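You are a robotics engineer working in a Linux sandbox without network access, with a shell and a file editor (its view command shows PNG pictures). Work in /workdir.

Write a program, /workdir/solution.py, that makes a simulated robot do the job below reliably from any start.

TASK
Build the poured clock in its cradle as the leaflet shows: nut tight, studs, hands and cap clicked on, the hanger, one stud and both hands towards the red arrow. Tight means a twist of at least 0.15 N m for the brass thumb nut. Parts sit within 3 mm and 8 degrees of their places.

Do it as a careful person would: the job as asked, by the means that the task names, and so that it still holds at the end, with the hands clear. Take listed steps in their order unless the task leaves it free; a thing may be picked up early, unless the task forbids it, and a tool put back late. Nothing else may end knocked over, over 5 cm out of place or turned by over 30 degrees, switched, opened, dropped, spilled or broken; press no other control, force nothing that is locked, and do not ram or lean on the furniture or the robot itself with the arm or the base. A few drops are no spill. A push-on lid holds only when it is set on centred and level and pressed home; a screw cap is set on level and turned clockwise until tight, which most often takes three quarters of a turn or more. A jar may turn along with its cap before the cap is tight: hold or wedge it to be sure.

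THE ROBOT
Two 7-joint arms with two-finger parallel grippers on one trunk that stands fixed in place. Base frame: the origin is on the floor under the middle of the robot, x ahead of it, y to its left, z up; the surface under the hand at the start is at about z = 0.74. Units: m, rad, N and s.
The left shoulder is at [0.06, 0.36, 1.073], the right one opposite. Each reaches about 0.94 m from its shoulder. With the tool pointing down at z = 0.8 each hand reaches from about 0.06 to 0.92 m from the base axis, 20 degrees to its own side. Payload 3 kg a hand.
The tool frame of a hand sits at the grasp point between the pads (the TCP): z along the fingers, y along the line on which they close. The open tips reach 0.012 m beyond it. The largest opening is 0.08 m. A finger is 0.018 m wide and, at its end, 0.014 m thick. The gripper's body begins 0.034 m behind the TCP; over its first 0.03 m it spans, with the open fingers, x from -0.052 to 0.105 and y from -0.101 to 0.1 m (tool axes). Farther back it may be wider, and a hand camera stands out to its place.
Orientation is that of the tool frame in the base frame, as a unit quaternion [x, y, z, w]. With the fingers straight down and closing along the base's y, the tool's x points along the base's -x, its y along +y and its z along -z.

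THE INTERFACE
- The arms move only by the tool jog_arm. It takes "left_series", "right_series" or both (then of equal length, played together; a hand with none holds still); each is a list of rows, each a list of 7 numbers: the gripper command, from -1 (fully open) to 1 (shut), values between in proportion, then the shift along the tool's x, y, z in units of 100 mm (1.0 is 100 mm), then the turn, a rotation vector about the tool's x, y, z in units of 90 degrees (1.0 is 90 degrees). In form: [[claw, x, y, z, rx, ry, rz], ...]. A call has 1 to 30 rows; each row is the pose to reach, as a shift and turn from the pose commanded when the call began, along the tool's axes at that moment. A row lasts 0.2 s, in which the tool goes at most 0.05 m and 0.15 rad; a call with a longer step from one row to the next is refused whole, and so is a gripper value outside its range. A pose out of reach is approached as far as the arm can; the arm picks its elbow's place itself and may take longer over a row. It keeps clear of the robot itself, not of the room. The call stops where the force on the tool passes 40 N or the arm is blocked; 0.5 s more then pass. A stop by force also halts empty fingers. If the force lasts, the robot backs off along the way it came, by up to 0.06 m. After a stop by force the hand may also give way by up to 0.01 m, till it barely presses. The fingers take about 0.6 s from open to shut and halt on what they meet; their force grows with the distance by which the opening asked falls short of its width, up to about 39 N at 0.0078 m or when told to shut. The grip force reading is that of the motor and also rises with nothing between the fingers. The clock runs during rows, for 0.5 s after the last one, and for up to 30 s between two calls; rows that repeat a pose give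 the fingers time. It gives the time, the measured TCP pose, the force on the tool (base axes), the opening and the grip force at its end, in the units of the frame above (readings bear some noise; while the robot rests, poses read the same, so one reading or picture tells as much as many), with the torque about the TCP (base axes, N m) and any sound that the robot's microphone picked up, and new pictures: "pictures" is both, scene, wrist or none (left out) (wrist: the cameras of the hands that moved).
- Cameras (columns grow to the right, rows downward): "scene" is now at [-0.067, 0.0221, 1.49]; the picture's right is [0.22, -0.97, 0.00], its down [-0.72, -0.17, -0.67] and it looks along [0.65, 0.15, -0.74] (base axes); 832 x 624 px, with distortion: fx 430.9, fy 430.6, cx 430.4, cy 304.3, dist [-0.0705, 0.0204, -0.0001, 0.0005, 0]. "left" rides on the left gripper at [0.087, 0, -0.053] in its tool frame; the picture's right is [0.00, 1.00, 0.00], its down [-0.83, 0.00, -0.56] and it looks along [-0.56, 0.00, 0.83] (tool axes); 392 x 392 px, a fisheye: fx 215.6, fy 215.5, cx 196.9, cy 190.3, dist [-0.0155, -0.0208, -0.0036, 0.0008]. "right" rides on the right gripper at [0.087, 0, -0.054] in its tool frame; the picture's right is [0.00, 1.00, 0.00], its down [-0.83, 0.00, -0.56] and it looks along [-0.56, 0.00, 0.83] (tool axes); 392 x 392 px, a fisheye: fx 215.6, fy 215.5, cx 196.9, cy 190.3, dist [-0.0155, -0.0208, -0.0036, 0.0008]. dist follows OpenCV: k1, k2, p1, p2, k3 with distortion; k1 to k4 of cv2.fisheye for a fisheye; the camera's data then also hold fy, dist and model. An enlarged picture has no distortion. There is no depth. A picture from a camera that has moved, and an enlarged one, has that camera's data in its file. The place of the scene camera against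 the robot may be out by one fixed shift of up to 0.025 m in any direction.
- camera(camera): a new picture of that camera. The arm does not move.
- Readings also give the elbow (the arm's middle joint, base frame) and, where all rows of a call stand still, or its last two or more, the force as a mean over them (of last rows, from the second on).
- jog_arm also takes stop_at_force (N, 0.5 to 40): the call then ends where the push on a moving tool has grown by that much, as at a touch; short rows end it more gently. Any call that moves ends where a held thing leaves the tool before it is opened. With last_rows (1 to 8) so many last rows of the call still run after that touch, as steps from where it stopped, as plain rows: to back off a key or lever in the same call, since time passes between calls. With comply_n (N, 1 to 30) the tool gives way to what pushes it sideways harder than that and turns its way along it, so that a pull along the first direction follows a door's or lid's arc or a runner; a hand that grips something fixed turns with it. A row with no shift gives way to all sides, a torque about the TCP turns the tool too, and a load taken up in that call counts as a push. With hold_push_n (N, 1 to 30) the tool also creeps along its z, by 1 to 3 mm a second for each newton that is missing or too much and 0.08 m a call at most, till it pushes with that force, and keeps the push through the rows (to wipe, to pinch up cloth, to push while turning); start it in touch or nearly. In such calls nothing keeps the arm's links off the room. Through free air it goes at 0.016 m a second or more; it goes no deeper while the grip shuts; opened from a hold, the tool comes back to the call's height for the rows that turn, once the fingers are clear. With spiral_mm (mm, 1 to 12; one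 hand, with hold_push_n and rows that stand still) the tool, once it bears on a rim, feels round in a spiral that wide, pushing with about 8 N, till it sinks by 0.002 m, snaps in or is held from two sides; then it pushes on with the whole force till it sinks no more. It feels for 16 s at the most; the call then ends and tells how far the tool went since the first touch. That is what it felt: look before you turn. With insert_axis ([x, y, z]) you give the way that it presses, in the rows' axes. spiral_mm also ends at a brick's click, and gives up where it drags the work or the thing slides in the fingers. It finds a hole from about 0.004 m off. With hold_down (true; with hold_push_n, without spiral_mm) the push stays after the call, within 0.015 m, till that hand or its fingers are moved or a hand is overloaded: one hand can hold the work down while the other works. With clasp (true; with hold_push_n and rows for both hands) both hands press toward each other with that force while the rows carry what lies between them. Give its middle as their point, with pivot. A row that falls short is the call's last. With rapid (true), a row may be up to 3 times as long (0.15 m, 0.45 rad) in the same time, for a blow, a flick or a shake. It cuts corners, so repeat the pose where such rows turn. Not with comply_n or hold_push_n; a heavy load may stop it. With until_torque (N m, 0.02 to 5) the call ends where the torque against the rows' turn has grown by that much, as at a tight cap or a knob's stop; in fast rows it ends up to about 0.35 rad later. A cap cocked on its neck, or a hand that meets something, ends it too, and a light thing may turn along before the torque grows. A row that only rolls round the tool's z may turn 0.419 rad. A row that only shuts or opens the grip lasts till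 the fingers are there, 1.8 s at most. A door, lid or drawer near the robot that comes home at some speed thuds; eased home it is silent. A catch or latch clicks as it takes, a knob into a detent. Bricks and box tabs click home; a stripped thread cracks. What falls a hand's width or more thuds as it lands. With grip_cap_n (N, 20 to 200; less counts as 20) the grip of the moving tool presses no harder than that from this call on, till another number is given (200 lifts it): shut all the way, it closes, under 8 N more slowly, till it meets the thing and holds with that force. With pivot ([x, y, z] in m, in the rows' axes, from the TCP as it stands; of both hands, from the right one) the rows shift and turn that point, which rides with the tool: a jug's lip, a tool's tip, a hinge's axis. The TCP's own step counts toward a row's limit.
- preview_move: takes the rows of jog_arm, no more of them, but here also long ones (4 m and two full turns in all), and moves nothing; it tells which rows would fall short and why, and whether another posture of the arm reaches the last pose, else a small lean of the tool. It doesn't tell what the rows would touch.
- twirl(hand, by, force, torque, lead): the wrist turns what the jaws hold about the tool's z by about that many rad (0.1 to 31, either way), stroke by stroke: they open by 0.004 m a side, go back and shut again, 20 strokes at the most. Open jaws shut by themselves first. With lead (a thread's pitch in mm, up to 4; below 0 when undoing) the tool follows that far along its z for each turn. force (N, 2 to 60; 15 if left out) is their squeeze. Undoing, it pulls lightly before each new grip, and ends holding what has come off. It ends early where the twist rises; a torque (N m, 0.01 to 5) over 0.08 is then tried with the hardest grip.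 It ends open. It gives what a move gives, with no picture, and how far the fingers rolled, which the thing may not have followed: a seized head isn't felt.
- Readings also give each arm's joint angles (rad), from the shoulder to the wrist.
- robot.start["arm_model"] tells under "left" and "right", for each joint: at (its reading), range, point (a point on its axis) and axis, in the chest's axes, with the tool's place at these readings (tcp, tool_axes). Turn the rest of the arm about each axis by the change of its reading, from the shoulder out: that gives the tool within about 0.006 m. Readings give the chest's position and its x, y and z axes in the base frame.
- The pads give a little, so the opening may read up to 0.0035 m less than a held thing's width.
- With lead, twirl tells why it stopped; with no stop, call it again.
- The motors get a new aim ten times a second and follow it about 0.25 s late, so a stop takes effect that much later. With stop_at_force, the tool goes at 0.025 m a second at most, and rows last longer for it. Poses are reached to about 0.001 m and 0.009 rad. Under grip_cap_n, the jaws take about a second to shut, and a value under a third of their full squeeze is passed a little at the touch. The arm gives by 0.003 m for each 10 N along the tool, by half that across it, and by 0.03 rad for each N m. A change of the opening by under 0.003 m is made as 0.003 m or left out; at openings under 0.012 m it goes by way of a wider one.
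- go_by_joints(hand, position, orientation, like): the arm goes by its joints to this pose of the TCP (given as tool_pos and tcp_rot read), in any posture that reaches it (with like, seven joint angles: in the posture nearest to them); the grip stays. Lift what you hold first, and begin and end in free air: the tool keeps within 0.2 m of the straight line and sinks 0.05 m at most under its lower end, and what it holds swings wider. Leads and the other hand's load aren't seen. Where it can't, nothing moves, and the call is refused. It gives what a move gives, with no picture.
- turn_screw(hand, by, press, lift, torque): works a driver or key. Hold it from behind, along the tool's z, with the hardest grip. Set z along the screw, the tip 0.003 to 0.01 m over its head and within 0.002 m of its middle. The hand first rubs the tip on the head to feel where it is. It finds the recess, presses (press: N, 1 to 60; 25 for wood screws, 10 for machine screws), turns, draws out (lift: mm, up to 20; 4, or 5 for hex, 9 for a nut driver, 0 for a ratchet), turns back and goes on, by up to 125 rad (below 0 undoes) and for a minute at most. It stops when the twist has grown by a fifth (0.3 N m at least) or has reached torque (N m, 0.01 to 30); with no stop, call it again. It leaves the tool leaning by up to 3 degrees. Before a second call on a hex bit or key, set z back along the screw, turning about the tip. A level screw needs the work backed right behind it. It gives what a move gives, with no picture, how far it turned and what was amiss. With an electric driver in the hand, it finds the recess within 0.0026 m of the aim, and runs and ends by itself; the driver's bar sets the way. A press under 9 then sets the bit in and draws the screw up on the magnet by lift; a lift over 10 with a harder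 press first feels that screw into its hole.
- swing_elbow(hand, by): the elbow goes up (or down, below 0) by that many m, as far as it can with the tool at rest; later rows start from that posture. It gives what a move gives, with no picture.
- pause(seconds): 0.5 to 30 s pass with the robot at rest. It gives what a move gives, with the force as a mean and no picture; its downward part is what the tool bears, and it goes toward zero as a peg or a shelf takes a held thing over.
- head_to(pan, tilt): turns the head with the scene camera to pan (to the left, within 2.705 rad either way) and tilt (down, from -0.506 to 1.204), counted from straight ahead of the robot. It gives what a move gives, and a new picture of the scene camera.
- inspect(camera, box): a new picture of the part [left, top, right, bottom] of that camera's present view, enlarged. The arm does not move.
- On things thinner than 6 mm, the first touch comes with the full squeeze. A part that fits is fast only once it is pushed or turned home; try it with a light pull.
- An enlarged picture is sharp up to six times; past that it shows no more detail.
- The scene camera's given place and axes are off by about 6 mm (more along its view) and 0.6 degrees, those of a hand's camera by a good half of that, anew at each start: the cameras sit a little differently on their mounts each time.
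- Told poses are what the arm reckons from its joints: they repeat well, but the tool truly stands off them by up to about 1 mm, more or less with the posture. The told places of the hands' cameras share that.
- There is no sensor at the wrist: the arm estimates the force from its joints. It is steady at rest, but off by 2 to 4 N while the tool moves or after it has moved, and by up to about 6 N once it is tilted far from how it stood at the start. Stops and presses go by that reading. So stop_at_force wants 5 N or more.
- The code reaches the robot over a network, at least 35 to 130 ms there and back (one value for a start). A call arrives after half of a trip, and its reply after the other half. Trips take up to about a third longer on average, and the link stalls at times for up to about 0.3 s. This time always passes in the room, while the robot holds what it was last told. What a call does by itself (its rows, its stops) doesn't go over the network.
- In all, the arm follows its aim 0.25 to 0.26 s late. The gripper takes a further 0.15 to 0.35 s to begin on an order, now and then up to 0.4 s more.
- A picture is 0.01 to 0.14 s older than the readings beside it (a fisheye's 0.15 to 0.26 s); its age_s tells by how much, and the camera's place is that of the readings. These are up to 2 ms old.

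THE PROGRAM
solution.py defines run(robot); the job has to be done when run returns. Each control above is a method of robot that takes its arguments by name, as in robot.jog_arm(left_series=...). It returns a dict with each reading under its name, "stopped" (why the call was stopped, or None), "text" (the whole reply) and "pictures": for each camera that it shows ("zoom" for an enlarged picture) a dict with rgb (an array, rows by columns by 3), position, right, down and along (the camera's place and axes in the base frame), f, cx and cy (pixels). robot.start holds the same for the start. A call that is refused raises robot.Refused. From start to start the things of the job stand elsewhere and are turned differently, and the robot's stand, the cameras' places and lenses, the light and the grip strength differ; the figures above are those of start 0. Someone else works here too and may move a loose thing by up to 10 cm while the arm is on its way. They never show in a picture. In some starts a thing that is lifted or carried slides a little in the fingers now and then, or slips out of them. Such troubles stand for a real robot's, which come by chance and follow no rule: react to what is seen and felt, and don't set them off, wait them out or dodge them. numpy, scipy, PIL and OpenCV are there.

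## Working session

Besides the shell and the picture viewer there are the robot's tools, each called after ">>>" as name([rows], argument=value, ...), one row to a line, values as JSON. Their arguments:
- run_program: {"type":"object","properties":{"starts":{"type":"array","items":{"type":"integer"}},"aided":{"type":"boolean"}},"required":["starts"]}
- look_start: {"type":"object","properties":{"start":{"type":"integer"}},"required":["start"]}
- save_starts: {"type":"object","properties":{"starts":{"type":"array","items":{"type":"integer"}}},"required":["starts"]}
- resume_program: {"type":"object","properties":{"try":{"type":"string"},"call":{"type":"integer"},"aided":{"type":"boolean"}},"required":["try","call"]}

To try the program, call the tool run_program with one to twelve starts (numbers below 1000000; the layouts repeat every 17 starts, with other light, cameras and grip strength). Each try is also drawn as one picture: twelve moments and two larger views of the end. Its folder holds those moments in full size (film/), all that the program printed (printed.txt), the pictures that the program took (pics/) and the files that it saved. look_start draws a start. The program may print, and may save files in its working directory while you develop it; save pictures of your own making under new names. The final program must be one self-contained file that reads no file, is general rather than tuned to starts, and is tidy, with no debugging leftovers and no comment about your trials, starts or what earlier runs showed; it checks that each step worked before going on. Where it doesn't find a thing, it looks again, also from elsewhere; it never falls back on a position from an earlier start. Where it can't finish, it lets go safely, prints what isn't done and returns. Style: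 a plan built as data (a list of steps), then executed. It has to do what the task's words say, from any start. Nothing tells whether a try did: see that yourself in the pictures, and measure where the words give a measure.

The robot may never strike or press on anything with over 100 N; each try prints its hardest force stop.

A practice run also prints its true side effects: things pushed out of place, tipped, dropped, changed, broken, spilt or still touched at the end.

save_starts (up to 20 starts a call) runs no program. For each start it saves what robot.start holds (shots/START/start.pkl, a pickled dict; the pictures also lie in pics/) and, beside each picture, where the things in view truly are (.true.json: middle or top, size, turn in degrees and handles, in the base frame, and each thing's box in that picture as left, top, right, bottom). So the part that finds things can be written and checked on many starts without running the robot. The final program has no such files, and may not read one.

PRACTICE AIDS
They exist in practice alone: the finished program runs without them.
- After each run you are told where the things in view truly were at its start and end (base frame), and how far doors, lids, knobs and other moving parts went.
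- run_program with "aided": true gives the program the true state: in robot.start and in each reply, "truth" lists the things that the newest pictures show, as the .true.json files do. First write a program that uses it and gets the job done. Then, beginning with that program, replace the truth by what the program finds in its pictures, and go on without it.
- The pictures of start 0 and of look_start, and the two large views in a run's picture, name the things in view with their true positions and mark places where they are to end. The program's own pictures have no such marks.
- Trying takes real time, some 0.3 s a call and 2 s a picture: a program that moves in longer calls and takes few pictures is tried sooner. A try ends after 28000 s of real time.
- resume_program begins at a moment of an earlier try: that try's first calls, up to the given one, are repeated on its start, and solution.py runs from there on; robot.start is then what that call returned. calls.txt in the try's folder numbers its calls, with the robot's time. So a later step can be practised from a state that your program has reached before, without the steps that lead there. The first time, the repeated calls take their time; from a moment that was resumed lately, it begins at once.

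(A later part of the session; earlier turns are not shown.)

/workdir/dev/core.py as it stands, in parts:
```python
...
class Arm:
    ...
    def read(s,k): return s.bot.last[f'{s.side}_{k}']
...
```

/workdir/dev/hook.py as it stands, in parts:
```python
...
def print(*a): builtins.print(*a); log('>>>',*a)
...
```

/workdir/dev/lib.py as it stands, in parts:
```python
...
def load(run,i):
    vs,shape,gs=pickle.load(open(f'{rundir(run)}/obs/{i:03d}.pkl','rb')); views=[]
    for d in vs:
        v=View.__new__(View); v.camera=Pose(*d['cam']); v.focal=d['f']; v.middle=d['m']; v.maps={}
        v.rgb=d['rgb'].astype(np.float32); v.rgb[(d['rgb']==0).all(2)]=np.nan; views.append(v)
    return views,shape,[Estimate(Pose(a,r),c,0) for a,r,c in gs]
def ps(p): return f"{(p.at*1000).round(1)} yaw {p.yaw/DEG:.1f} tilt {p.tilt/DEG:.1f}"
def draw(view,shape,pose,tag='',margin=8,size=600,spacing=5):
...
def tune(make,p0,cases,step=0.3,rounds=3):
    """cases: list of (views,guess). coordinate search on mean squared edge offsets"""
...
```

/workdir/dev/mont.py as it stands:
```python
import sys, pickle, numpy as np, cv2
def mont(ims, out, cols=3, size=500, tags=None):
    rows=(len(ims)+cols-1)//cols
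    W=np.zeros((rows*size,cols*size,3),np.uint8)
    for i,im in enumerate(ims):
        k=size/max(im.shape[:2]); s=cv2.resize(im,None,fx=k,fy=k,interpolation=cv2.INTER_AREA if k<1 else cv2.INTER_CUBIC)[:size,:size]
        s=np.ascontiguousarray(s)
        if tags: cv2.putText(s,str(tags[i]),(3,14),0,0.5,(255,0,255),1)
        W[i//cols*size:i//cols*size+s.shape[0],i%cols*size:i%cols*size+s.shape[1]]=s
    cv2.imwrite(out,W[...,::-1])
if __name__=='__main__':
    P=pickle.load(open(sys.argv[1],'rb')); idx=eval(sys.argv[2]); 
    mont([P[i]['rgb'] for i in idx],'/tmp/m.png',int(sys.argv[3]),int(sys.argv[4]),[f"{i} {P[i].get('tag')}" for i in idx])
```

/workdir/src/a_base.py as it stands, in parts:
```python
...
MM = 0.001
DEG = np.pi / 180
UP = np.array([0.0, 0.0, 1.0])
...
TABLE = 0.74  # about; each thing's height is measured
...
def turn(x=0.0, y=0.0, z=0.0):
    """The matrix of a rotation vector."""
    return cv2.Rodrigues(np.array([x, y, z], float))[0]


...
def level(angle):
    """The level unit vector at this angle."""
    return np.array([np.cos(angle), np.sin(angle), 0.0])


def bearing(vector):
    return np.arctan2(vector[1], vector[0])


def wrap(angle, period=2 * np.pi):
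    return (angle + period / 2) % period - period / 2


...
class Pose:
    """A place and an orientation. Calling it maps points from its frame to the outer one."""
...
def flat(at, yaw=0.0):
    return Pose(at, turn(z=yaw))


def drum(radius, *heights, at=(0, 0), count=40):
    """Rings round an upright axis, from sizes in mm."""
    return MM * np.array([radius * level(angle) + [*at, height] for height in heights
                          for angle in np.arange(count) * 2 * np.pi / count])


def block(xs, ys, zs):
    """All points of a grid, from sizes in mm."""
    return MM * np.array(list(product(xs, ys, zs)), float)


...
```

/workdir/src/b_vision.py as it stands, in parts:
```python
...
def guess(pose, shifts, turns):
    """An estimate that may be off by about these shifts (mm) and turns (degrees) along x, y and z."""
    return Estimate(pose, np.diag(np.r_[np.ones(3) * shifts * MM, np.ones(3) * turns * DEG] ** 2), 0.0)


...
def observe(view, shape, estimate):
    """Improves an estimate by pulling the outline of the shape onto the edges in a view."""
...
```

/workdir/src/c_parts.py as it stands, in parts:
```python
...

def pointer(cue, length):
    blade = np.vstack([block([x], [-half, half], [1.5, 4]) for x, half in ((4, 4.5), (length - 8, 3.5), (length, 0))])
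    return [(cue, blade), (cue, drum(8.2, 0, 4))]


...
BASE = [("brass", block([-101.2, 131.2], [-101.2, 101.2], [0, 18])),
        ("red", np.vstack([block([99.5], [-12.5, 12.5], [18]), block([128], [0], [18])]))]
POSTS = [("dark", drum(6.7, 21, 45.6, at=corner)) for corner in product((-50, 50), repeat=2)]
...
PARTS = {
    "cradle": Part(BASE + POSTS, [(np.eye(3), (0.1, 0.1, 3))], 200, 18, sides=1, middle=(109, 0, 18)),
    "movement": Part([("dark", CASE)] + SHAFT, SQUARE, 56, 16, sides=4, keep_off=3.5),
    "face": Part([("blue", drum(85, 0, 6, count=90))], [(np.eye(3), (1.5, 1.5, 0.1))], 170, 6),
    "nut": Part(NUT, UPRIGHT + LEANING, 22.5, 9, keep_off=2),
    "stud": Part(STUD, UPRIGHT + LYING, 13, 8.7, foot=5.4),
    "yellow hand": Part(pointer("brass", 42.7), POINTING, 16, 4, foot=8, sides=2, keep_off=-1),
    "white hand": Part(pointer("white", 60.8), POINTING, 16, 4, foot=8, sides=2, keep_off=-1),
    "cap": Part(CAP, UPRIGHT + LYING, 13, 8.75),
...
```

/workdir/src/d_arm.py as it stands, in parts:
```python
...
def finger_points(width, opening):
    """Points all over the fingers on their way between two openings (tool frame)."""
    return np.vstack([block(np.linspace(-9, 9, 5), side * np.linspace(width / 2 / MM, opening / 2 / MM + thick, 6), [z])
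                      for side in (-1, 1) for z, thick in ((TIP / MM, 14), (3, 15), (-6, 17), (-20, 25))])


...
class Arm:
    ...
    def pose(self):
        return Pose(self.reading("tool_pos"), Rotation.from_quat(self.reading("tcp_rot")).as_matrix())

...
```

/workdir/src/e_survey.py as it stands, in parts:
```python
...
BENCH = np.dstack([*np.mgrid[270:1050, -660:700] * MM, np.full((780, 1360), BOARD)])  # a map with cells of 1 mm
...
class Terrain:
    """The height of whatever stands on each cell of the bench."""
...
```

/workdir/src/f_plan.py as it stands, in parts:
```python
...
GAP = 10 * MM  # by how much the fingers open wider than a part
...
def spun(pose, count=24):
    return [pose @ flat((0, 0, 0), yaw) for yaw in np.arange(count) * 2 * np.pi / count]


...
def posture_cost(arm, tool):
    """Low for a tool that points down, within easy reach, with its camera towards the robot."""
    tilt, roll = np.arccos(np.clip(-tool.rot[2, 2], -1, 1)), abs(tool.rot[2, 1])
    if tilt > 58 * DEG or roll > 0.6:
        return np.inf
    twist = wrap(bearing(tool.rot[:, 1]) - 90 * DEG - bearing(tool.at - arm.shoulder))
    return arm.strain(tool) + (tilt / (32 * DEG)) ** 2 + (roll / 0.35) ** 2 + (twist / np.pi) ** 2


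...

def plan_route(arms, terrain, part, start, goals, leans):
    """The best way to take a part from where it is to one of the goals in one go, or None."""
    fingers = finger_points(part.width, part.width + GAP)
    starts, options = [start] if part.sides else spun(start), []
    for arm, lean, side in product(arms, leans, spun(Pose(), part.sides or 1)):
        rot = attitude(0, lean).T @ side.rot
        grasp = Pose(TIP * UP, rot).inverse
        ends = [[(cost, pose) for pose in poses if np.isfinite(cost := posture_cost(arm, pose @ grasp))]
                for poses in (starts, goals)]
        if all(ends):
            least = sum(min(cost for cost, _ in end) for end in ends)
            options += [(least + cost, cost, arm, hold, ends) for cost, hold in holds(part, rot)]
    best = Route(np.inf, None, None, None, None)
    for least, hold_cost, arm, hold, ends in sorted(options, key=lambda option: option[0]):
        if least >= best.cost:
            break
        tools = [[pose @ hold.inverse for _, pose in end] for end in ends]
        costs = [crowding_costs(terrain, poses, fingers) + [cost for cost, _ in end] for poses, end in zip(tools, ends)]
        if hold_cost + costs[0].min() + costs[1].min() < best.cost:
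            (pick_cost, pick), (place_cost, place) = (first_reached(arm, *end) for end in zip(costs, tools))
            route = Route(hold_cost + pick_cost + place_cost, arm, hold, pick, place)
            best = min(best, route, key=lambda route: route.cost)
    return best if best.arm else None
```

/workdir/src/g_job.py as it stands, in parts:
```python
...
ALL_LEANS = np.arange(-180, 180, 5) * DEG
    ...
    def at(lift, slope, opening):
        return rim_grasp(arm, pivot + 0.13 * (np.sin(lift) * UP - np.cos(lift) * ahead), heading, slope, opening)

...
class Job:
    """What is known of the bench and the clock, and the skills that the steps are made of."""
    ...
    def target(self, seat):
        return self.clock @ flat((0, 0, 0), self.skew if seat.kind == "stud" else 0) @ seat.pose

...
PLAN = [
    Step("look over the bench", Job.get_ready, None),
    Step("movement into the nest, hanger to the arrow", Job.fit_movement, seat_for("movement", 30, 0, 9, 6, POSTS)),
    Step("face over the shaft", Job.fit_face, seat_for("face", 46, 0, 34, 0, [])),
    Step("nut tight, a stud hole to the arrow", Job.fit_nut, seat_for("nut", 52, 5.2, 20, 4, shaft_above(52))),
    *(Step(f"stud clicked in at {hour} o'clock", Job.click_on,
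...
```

```bash
cd /workdir; W=190 dev/lg 034_start4
```

```text
=== step 8 at call 288 real 491s: yellow hand clicked on, to the arrow
 survey fac:[716 39] stu:[735 -279],[819 -306],[700 38] yel:[623 -186] whi:[624 -247] cap:[619 15],[684 -170]
 obs0 identify<measure s0.90 [620.7 -185. 758.6] yaw -0.2 tilt 1.0 d[-2. 0.7 1.6] || yellow[640, -185, 759]y0t0 white[649, -245, 759]y0t0
 route 0.2s left cost 2.12 mid [-2. 0. 10.] pick [622. -184.9 770.7] hd 180 ln 4 rl 0 place [708.2 38.2 816. ] hd 14 ln 5 rl 0
 obs2 sight<pick s0.72 [622.5 -183.5 757.6] yaw -0.1 tilt 1.3 d[1.8 1.6 -0.9] || yellow[640, -185, 759]y0t0 cap[686, -169, 753]y4t0
 obs3 sight<pick s0.83 [622.4 -184.9 757.5] yaw -0.1 tilt 1.6 d[-0. -1.4 -0.1] || yellow[640, -185, 759]y0t0 cap[686, -169, 753]y4t0
307 750s lower<pick l [623.7 -184.6 778.4] hd 180 ln 4 rl 0 F[-1. -0. 0.] w26.5 
308 752s lower<pick l [623.9 -184.8 769.1] hd 180 ln 4 rl 0 F[-1. -0. -1.] w26.5 
 obs4 check_load<sight s0.65 [-2.1 0.2 12.1] yaw -0.9 tilt 170.4 d[0.1 0.2 0.5]
 obs5 sight<insert s0.86 [709.3 40.8 802.8] yaw -166.4 tilt 0.0 d[0. 2.3 0.5] || nut[709, 40, 796]y107t0 movement[701, 38, 794]y-166t0
 obs6 check_load<sight s0.65 [-2.2 0.2 12.1] yaw -1.0 tilt 170.4 d[-0. -0. 0.]
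 obs7 sight<insert s0.55 [709.2 40.1 802.2] yaw -166.4 tilt 0.0 d[-0. -0.7 -0.6] || nut[709, 40, 796]y107t0 movement[701, 38, 794]y-166t0
315 766s insert<bring l [709.2 39.5 831.2] hd 13 ln 10 rl -0 F[-0. -1. -0.] w14.8 
316 770s lower<insert l [709. 39.4 816.6] hd 13 ln 10 rl 0 F[-1. 0. 1.] w14.8 TOUCH
 obs8 glance<click_on s0.62 [708. 38.5 803.8] yaw -163.8 tilt 0.1 d[-1.2 -1.5 0.7] || nut[710, 40, 796]y106t0 movement[701, 37, 794]y-166t0
326 794s lower<press r [707.8 39.4 824.5] hd 60 ln -0 rl 0 F[1. -0. 2.] w9.7 
327 796s lower<press r [708.9 39.4 821.5] hd 60 ln -0 rl 0 F[1. 0. 1.] w9.7 TOUCH
328 797s press<click_on r [709.3 39.7 821.4] hd 60 ln -0 rl -0 F[0. 0. 5.] w9.7 
329 798s press<click_on r [709.9 40.2 821.3] hd 60 ln -0 rl -0 F[-1. -1. 8.] w9.7 
330 798s press<click_on r [709.8 40.2 821.2] hd 60 ln -0 rl -0 F[-2. -1. 13.] w9.7 
331 799s press<click_on r [709.9 40.2 821.1] hd 60 ln -0 rl -0 F[-4. -2. 16.] w9.7 
332 800s press<click_on r [709.8 40.2 821.1] hd 60 ln -0 rl -0 F[-2. -2. 19.] w9.7 
333 801s press<click_on r [709.5 40.1 820.1] hd 60 ln -0 rl -0 F[-4. -4. 23.] w9.7 snap
 obs9 glance<click_on s0.59 [707.6 38.3 803.4] yaw -165.4 tilt 0.1 d[-1.7 -1.8 0.2] || nut[709, 40, 796]y106t0 movement[701, 37, 794]y-166t0
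=== step 9 at call 336 real 576s: white hand clicked on, to the arrow
 survey fac:[716 39] stu:[734 -279],[818 -305] yel:[705 37] whi:[624 -247] cap:[619 15],[683 -170]
 obs10 identify<measure s0.94 [620.5 -244.7 758.4] yaw -0.1 tilt 0.7 d[-3.1 2.2 1.4] || white[649, -245, 759]y0t0 cap[686, -169, 753]y4t0
 route 0.1s right cost 1.19 mid [-2. 0. 10.] pick [618.6 -244.8 770.4] hd -0 ln 1 rl 0 place [711.2 38.9 820.9] hd -166 ln 0 rl 0
 obs12 sight<pick s0.74 [621.7 -247. 758. ] yaw -0.0 tilt 0.9 d[1.2 -2.3 -0.4] || white[649, -245, 759]y0t0 cap[686, -169, 753]y4t0
 obs13 sight<pick s0.87 [622. -244.6 757. ] yaw -0.0 tilt 1.0 d[0.3 2.4 -1. ] || white[649, -245, 759]y0t0 cap[686, -169, 753]y4t0
352 836s lower<pick r [620.1 -244.7 776.9] hd -0 ln 0 rl 0 F[-1. -0. 1.] w26.1 
353 838s lower<pick r [619.7 -245. 769.4] hd -0 ln 0 rl 0 F[1. 1. 2.] w26.1 
 obs14 check_load<sight s0.82 [-2.4 0.2 12.3] yaw 179.9 tilt 179.8 d[0. 0.2 -0.2]
 obs15 sight<insert s0.49 [709.6 38.5 807.8] yaw -166.4 tilt 0.0 d[0.4 0.1 0.4] || nut[709, 40, 796]y106t0 movement[701, 37, 794]y-166t0
 obs16 check_load<sight s0.80 [-2.3 0.2 12.3] yaw -179.9 tilt 179.9 d[0. 0. -0.]
 obs17 sight<insert s0.44 [709.7 39.3 807. ] yaw -166.4 tilt 0.0 d[0. 0.7 -0.8] || nut[709, 40, 796]y106t0 movement[701, 37, 794]y-166t0
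360 850s insert<bring r [711.7 40.4 831.7] hd -166 ln -0 rl 0 F[1. 0. 1.] w14.8 
361 853s lower<insert r [712.3 40.5 821.9] hd -166 ln -0 rl 0 F[-1. -1. 5.] w14.8 
 obs18 glance<click_on s0.64 [710.1 40.1 810.3] yaw -164.8 tilt 0.1 d[0.4 0.8 2.1] || nut[710, 40, 796]y106t0 movement[701, 38, 794]y-166t0
369 866s lower<press r [710.1 40.4 829.4] hd 30 ln -0 rl 0 F[-0. 1. 1.] w9.4 
370 868s lower<press r [710.7 40.3 826.7] hd 30 ln -0 rl 0 F[0. 0. 1.] w9.4 TOUCH
371 869s press<click_on r [710.8 40.4 826.6] hd 30 ln -0 rl 0 F[-0. -0. 4.] w9.4 
372 870s press<click_on r [710.8 40.4 826.5] hd 30 ln -0 rl 0 F[0. 0. 8.] w9.4 
373 871s press<click_on r [710.8 40.3 826.4] hd 30 ln -1 rl 0 F[-1. -0. 11.] w9.4 
374 872s press<click_on r [710.7 40.3 825.6] hd 30 ln -0 rl 0 F[-3. -2. 16.] w9.4 snap
 obs19 glance<click_on s0.71 [708. 38.9 810.1] yaw -166.3 tilt 0.1 d[-1.6 -0.4 1.9] || nut[710, 40, 796]y106t0 yellow[692, 35, 805]y-166t0
=== step 10 at call 377 real 640s: cap clicked on
 survey fac:[715 39] stu:[733 -278],[817 -304] whi:[714 39] cap:[618 15],[683 -169]
 obs20 identify<measure s0.89 [685.1 -169.1 749.8] yaw -0.0 tilt 0.0 d[2.5 0.1 0.8] || cap[686, -169, 753]y4t0 stud[739, -278, 756]y-159t0
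 route 1.3s right cost 0.94 mid [0. 0. 12.] pick [685.1 -169.1 765.3] hd 30 ln -0 rl 0 place [709.3 38.5 829.8] hd 29 ln 0 rl 0
 obs22 sight<pick s0.92 [686.2 -170.2 749.6] yaw -0.0 tilt 0.1 d[1.1 -1.2 -0.2] || cap[686, -169, 753]y4t0 stud[739, -278, 756]y-159t0
 obs23 sight<pick s0.93 [685.3 -169. 749.6] yaw -0.0 tilt 0.0 d[-0.9 1.2 -0. ] || cap[686, -169, 753]y4t0 stud[739, -278, 756]y-159t0
394 909s lower<pick r [685. -168.9 774.3] hd 30 ln 0 rl 0 F[0. 0. 1.] w23.2 
395 911s lower<pick r [685.5 -168.9 766.2] hd 30 ln 0 rl 0 F[-0. 1. 1.] w23.2 
 obs24 check_load<sight s0.58 [0.5 0. 17.2] yaw 180.0 tilt 177.2 d[0.2 0. 0.5]
 obs25 sight<insert s0.46 [709.6 38.9 812.1] yaw -166.4 tilt 0.0 d[0.4 0.4 0.2] || nut[710, 40, 796]y106t0 yellow[692, 35, 805]y-166t0
 obs26 check_load<sight s0.75 [0.5 0.1 17.1] yaw 180.0 tilt 177.2 d[-0. 0.1 -0.1]
 obs27 sight<insert s0.51 [709.4 39.4 812.3] yaw -166.4 tilt 0.0 d[-0.2 0.5 0.2] || cap[709, 38, 827]y4t0 nut[710, 40, 796]y106t0
402 923s insert<bring r [710.4 40.4 836.6] hd 28 ln 2 rl 0 F[-0. 0. 0.] w11.3 
403 924s lower<insert r [710.4 40.3 832.1] hd 28 ln 2 rl 0 F[0. 0. 2.] w11.3 TOUCH
 obs28 glance<click_on s0.82 [707.6 39.2 816.5] yaw -166.4 tilt 0.1 d[-1.9 -0.2 3.8] || cap[710, 40, 819]y4t0 yellow[692, 35, 805]y-166t0
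>>> cap clicked on: the cap is not in its place
 survey cra:[669 36] fac:[716 40] stu:[818 -303],[734 -277] cap:[619 15]
 obs29 identify<measure s0.86 [709. 40.2 814.9] yaw -166.4 tilt 0.4 d[-0.3 1.8 1.5] || cap[710, 40, 819]y4t0 nut[710, 40, 796]y106t0
 obs31 glance<click_on s0.85 [707.4 39.2 816.5] yaw -166.4 tilt 0.1 d[-1.5 -1. 3.8] || cap[710, 40, 819]y4t0 yellow[692, 35, 805]y-166t0
>>> cap clicked on: the cap is not in its place
>>> Not done: cap clicked on
=== end at call 425 real 729s
```

```bash
cd /workdir; dev/ob 034_start4 "[2,3,4,5,6,7,8,9,14,15,17,18,19,24,25,26,27,28,29,30]" 5 380
```

```text
(no output)
```

View /tmp/m.png

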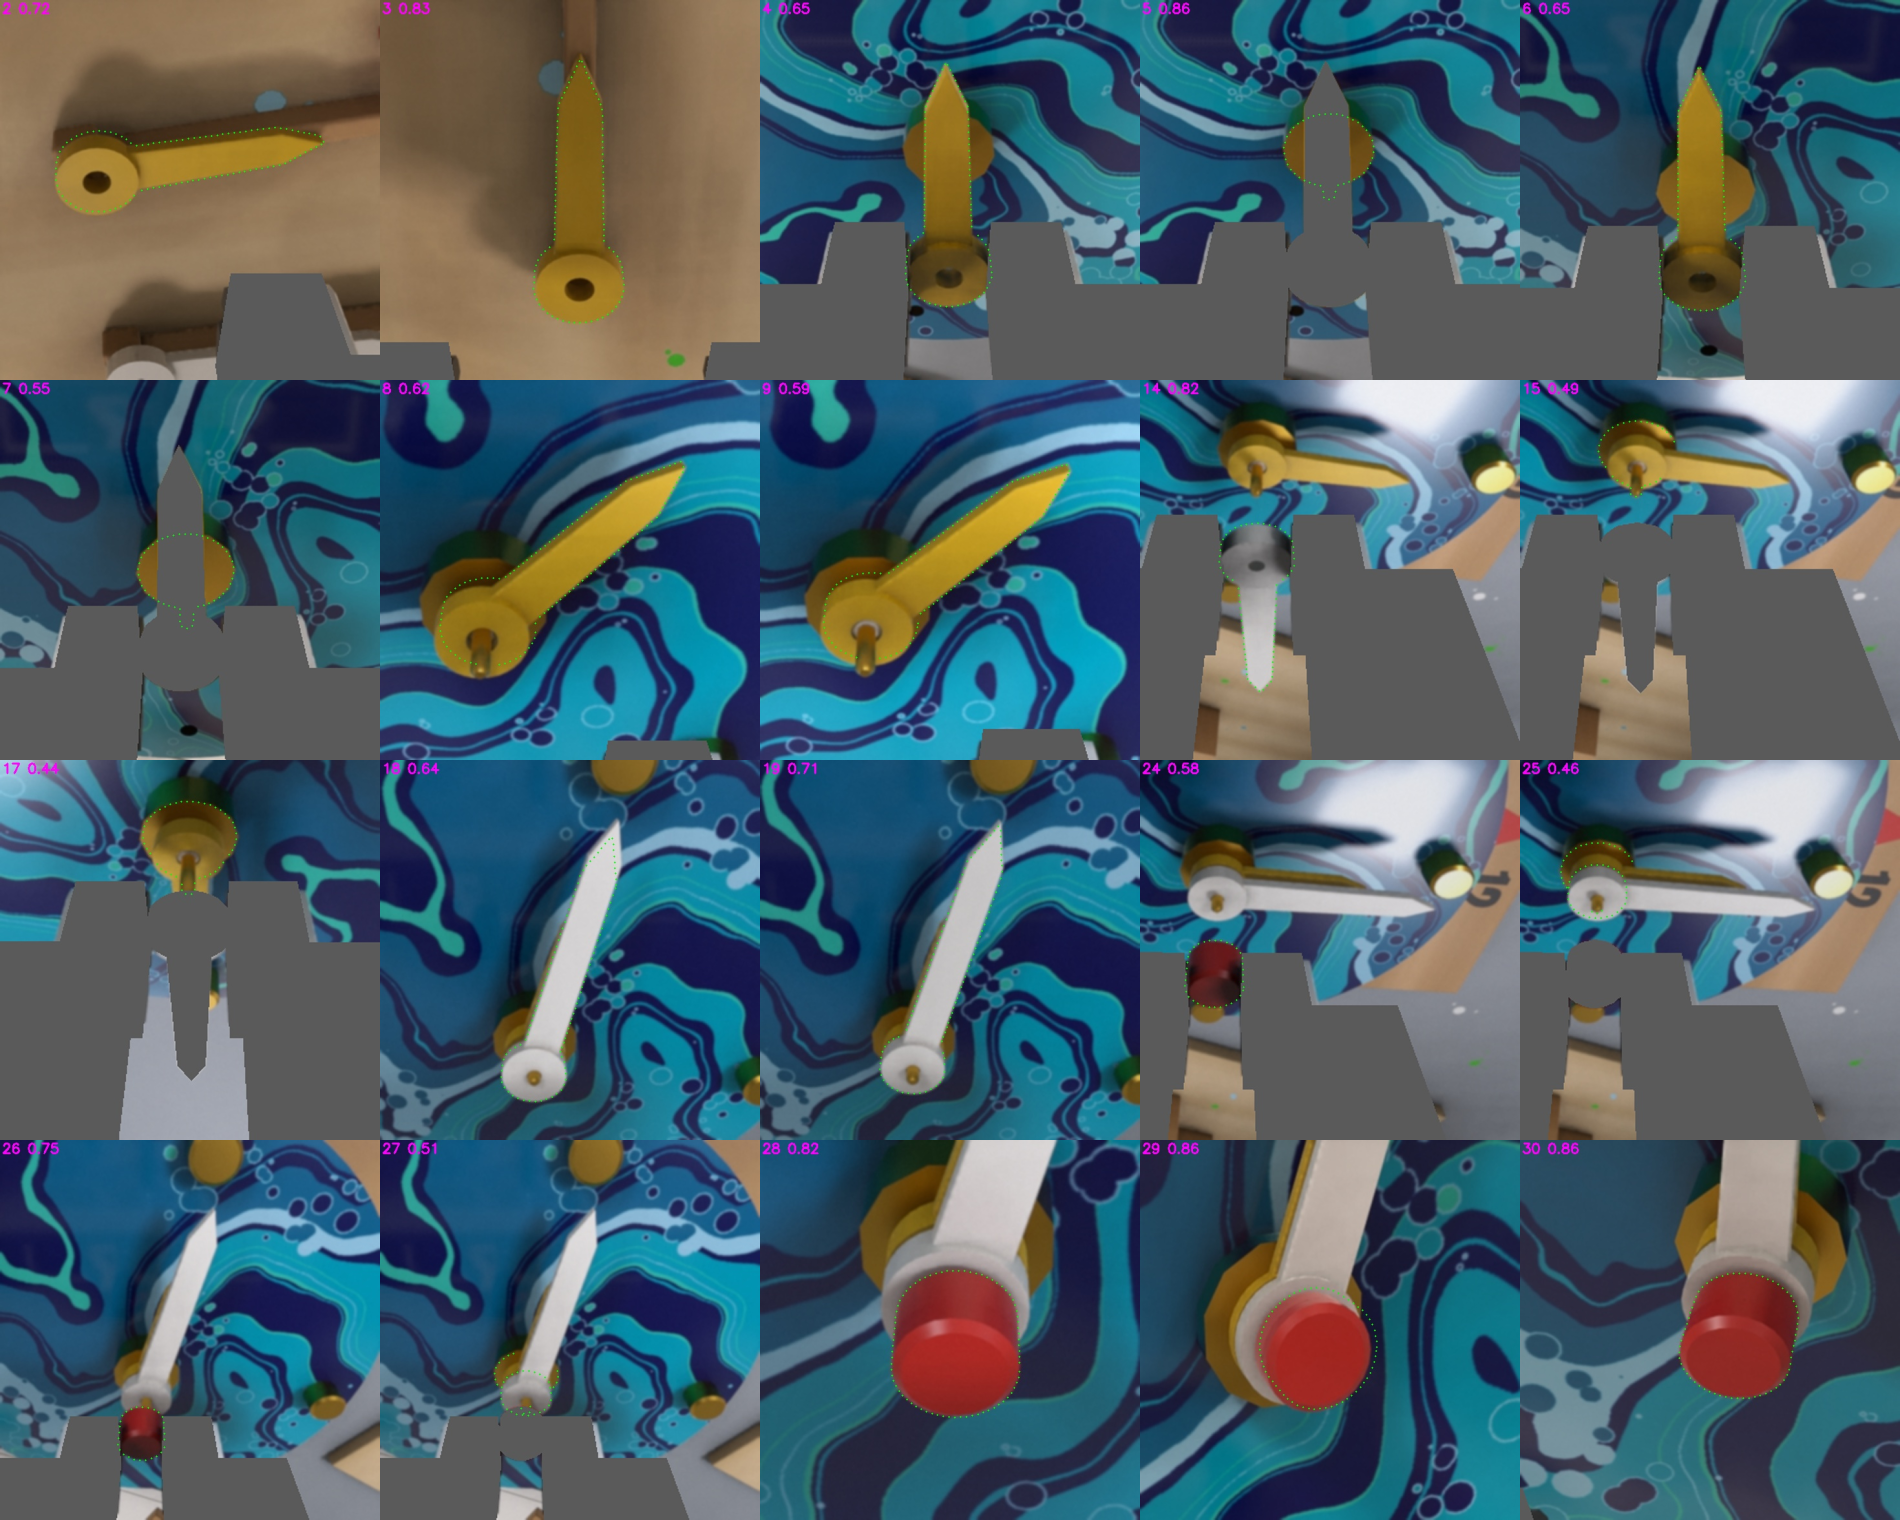

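```bash
cd /workdir; cat > /tmp/t.py <<'E'
exec(open('/workdir/dev/lib.py').read())
def mk(cue):
    def f(length,sh,w0,w1,r,b0,b1,wt):
        blade=np.vstack([block([x],[-h,h],[b0,b1]) for x,h in ((4,w0),(length-sh,w1),(length,wt))])
        return [(cue,blade),(cue,drum(r,0,4))]
    return f
for cue,L,obs in (('brass',44,((0,757),(2,757),(3,757))),('white',62,((10,757),(12,757),(13,757),(18,810.3),(19,809)))):
    cases=[]
    for i,z in obs:
        views,shape,gs=load('034_start4',i)
        for v in views:
            e=observe(v,shape,gs[0]); p=flat([*e.pose.at[:2],z*MM],e.pose.yaw)
            cases.append(([v],guess(p,(1.5,1.5,0.3),(0.1,0.1,2))))
    p,b=tune(mk(cue),[L,8,4.5,3.5,8,1.5,4,0],cases,0.4,3); print(cue,p,b)
    sh=mk(cue)(*p); ims=[]
    for (v,),g in cases:
        e=observe(v,sh,g); print(f'{e.support:.2f}',ps(e.pose)); ims.append(draw(v,sh,e.pose,'',4,600))
    mont(ims,f'/tmp/m{cue}.png',3,600)
E
python3 /tmp/t.py
```

```text
brass [44.   8.1  4.7  3.5  8.2  1.1  3.2  0. ] 0.7764210629088111
0.91 [ 620.7 -184.8  757.2] yaw -0.7 tilt 0.0
0.92 [ 621.5 -185.2  757.1] yaw 0.2 tilt 0.0
0.86 [ 622.2 -184.4  757. ] yaw 1.0 tilt 0.0
0.89 [ 621.7 -185.   756.8] yaw 0.2 tilt 0.0
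white [62.4  7.9  4.7  3.6  8.3  0.4  2.8  0. ] 0.8021771916699212
0.95 [ 620.4 -244.4  757. ] yaw -0.2 tilt 0.0
0.95 [ 621.1 -245.   757. ] yaw 0.0 tilt 0.0
0.93 [ 621.8 -245.5  757.1] yaw -0.3 tilt 0.0
0.94 [ 622.1 -244.6  757. ] yaw 0.0 tilt 0.0
0.71 [709.9  40.1 810.5] yaw -164.8 tilt 0.0
0.81 [708.6  39.4 809.4] yaw -166.1 tilt 0.0
```

View /tmp/mwhite.png

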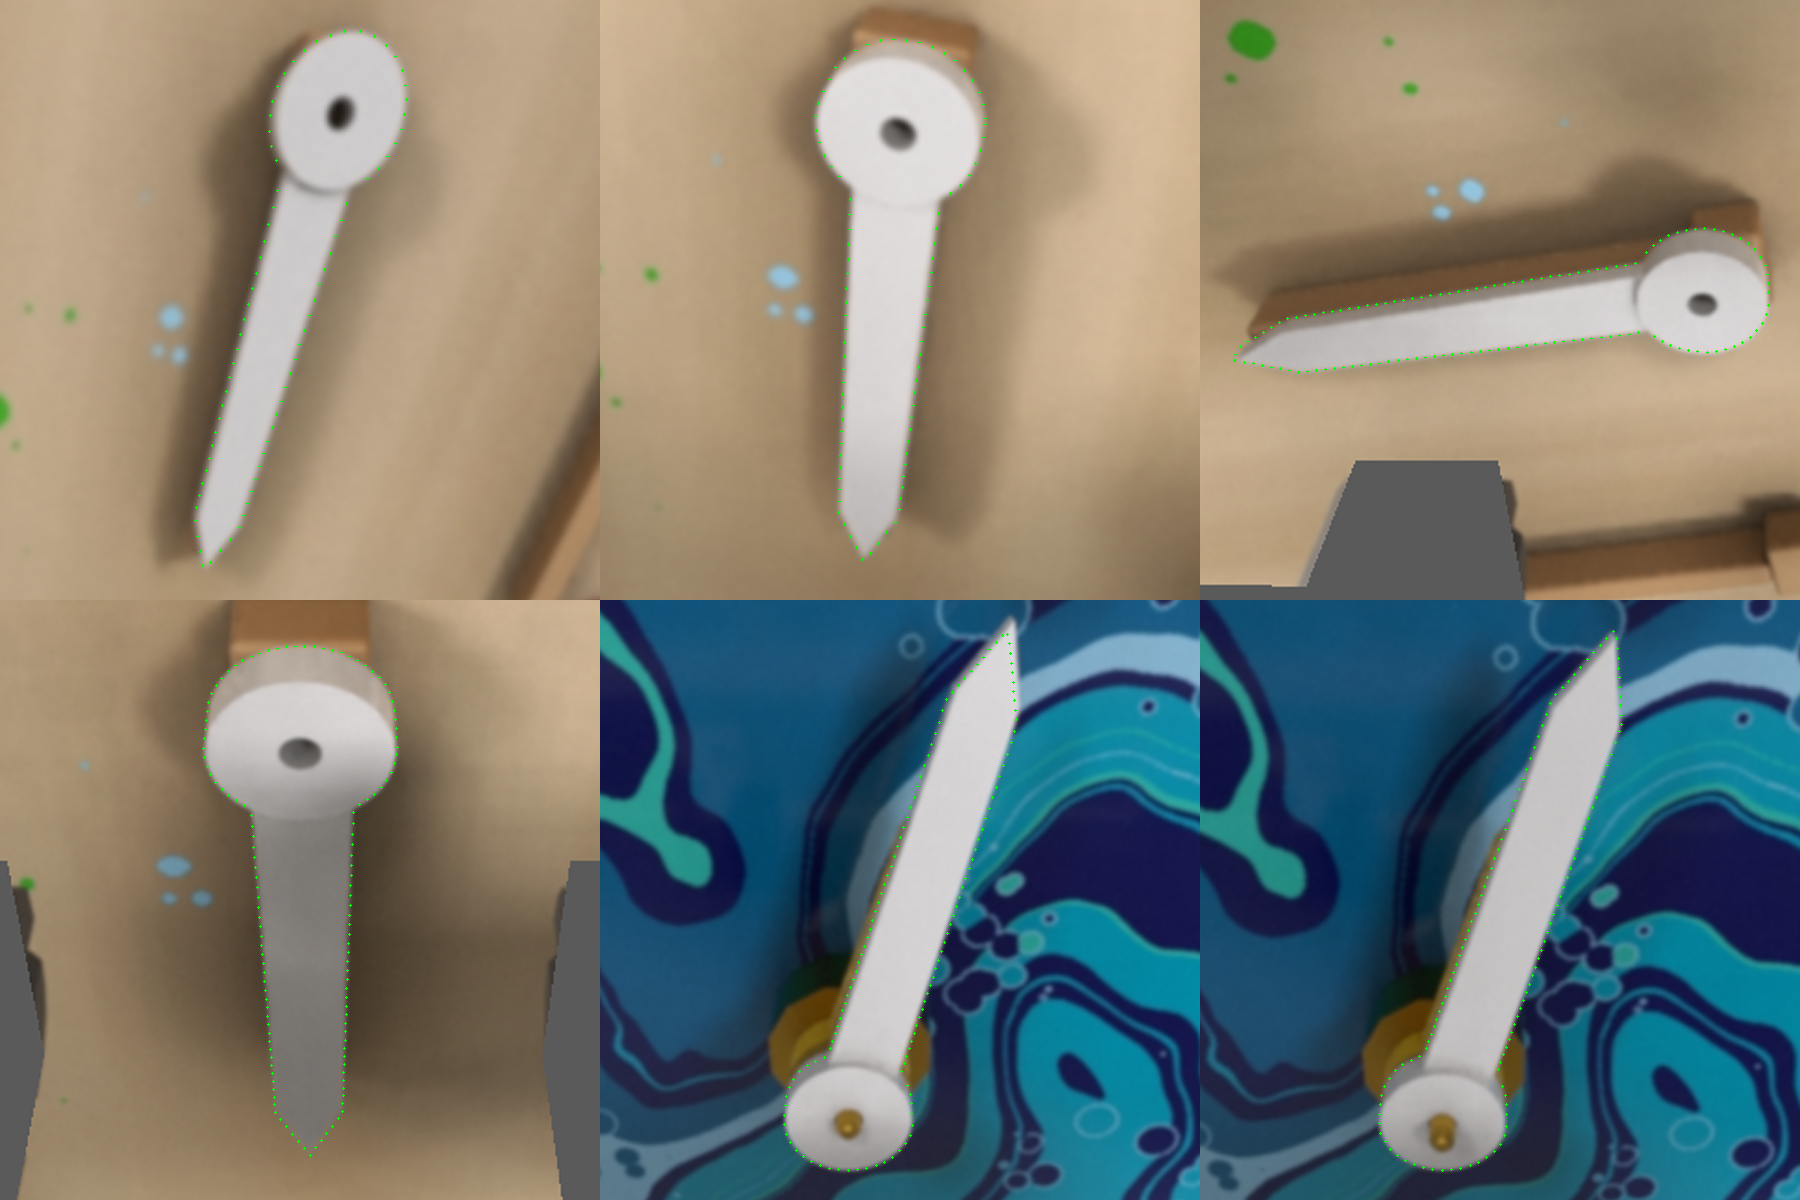

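```bash
cd /workdir; python3 - <<'E'
s=open('src/c_parts.py').read()
s=s.replace('''def pointer(cue, length):
    blade = np.vstack([block([x], [-half, half], [1.5, 4]) for x, half in ((4, 4.5), (length - 8, 3.5), (length, 0))])
    return [(cue, blade), (cue, drum(8.2, 0, 4))]
''','''def pointer(cue, length):
    blade = np.vstack([block([x], [-half, half], [0.8, 3]) for x, half in ((4, 4.7), (length - 8, 3.5), (length, 0))])
    return [(cue, blade), (cue, drum(8.2, 0, 4))]
''').replace('pointer("brass", 42.7)','pointer("brass", 44)').replace('pointer("white", 60.8)','pointer("white", 62.3)')
open('src/c_parts.py','w').write(s)
s=open('src/f_plan.py').read()
s=s.replace('''def plan_route(arms, terrain, part, start, goals, leans):
    """The best way to take a part from where it is to one of the goals in one go, or None."""
    fingers = finger_points(part.width, part.width + GAP)
    starts, options = [start] if part.sides else spun(start), []
''','''def plan_route(arms, terrain, part, starts, goals, leans):
    """The best way to take a part from one of the starts to one of the goals in one go, or None."""
    fingers, options = finger_points(part.width, part.width + GAP), []
''').replace("tilt > 58 * DEG","tilt > 73 * DEG")
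open('src/f_plan.py','w').write(s)
E
cat > dev/t20.py <<'E'
exec(open('/workdir/dev/lib.py').read())
import json,time
def ts(p): return f"hd {wrap(bearing(p.rot[:,1])-np.pi/2)/DEG:.0f} ln {np.arcsin(p.rot[2,0])/DEG:.0f} rl {np.arcsin(p.rot[2,1])/DEG:.0f}"
def mock(n):
    class R: start=pickle.load(open(f'/workdir/shots/{n}/start.pkl','rb'))
    j=Job(R); T=json.load(open(f'/workdir/shots/{n}/pics/000_scene.true.json'))['things']
    t=[t for t in T if 'cradle' in t['name']][0]; yaw=(t['yaw']+90)*DEG
    j.clock=flat(np.array([*t['centre'][:2],TABLE])-0.015*level(yaw),yaw)
    j.terrain=Terrain(np.full(BENCH.shape[:2],TABLE),[j.clock(s) for _,s in BASE+POSTS]+[j.clock(drum(85,52)),j.clock(drum(11,77))])
    return j,T
def rs(r,part): return 'none' if not r else f"{r.arm.side[0]} {r.cost:.1f} mid{(r.hold(part.middle)*1000).round()[::2]} [{ts(r.pick)}]>[{ts(r.place)}]"
if __name__=='__main__':
  part=PARTS['stud']
  for n in eval(sys.argv[1]):
    j,T=mock(n); spot=np.array([0.45,0,TABLE])
    lying=[pose@Pose(rot=turn(y=90*DEG)@turn(z=h))@Pose(-part.middle) for pose in spun(Pose(spot+6.5*MM*UP)) for h in (0,np.pi)]
    print(n,j.clock.at[:2])
    for st in PLAN[4:8]:
        rest=j.target(st.seat)+st.seat.proud*UP; t=time.time()
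        r=plan_route(j.arms,j.terrain,part,lying,spun(rest),ALL_LEANS)
        print('   ',round(bearing(rest.at-j.clock.at)/DEG),rs(r,part),f'{time.time()-t:.1f}s')
E
python3 dev/t20.py "[1,2,6,8,9,11,15]"
```

```text
1 [0.63 0.15]
    26 l 6.5 mid[-4. 12.] [hd -45 ln -25 rl 0]>[hd 56 ln 65 rl 0] 5.1s
    -64 l 6.3 mid[-4. 11.] [hd -45 ln -20 rl 0]>[hd -109 ln 70 rl 0] 5.4s
    -154 l 6.3 mid[-4. 11.] [hd -45 ln -20 rl 0]>[hd -109 ln 70 rl 0] 5.9s
    116 l 6.4 mid[-4. 12.] [hd -45 ln -25 rl 0]>[hd 56 ln 65 rl 0] 5.6s
2 [0.71 0.07]
    -15 none 4.9s
    -105 l 6.5 mid[-4. 11.] [hd -45 ln -20 rl 0]>[hd -135 ln 70 rl 0] 5.1s
    165 r 6.4 mid[-4. 11.] [hd 45 ln -20 rl 0]>[hd 135 ln 70 rl 0] 5.6s
    75 l 6.7 mid[-4. 11.] [hd -45 ln -20 rl 0]>[hd 75 ln 70 rl 0] 5.2s
6 [ 0.7  -0.07]
    -180 l 6.4 mid[-4. 11.] [hd -45 ln -20 rl 0]>[hd -135 ln 70 rl 0] 5.9s
    90 r 6.5 mid[-4. 11.] [hd 45 ln -20 rl 0]>[hd 135 ln 70 rl 0] 5.4s
    0 none 5.2s
    -90 r 6.5 mid[-4. 12.] [hd 45 ln -25 rl 0]>[hd -60 ln 65 rl 0] 5.7s
8 [0.75 0.09]
    76 l 7.1 mid[-4. 12.] [hd -45 ln -25 rl 0]>[hd 76 ln 65 rl 0] 4.4s
    -14 none 4.6s
    -104 l 6.5 mid[-4. 11.] [hd -45 ln -20 rl 0]>[hd -134 ln 70 rl 0] 5.2s
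    166 r 6.5 mid[-4. 11.] [hd 45 ln -20 rl 0]>[hd 151 ln 70 rl 0] 5.4s
9 [ 0.71 -0.06]
    167 r 6.4 mid[-4. 11.] [hd 45 ln -20 rl 0]>[hd 122 ln 70 rl 0] 5.6s
    77 r 6.6 mid[-4. 12.] [hd 45 ln -25 rl 0]>[hd 137 ln 65 rl 0] 5.1s
    -13 none 5.0s
    -103 r 6.5 mid[-4. 12.] [hd 45 ln -25 rl 0]>[hd -58 ln 65 rl 0] 5.3s
11 [0.63 0.1 ]
    5 l 6.7 mid[-4. 12.] [hd -45 ln -25 rl 0]>[hd 65 ln 65 rl 0] 5.1s
    -85 l 6.3 mid[-4. 11.] [hd -45 ln -20 rl 0]>[hd -115 ln 70 rl 0] 5.8s
    -175 r 6.4 mid[-4. 11.] [hd 45 ln -20 rl 0]>[hd 140 ln 70 rl 0] 6.1s
    95 l 6.3 mid[-4. 11.] [hd -45 ln -20 rl 0]>[hd 50 ln 70 rl 0] 5.5s
15 [ 0.75 -0.07]
    -110 r 6.6 mid[-4. 12.] [hd 45 ln -25 rl 0]>[hd -65 ln 65 rl 0] 5.5s
    160 r 6.4 mid[-4. 11.] [hd 45 ln -20 rl 0]>[hd 115 ln 70 rl 0] 5.7s
    70 l 7.6 mid[-4. 11.] [hd -45 ln -20 rl 0]>[hd 85 ln 70 rl 0] 5.3s
    -20 none 4.5s
```

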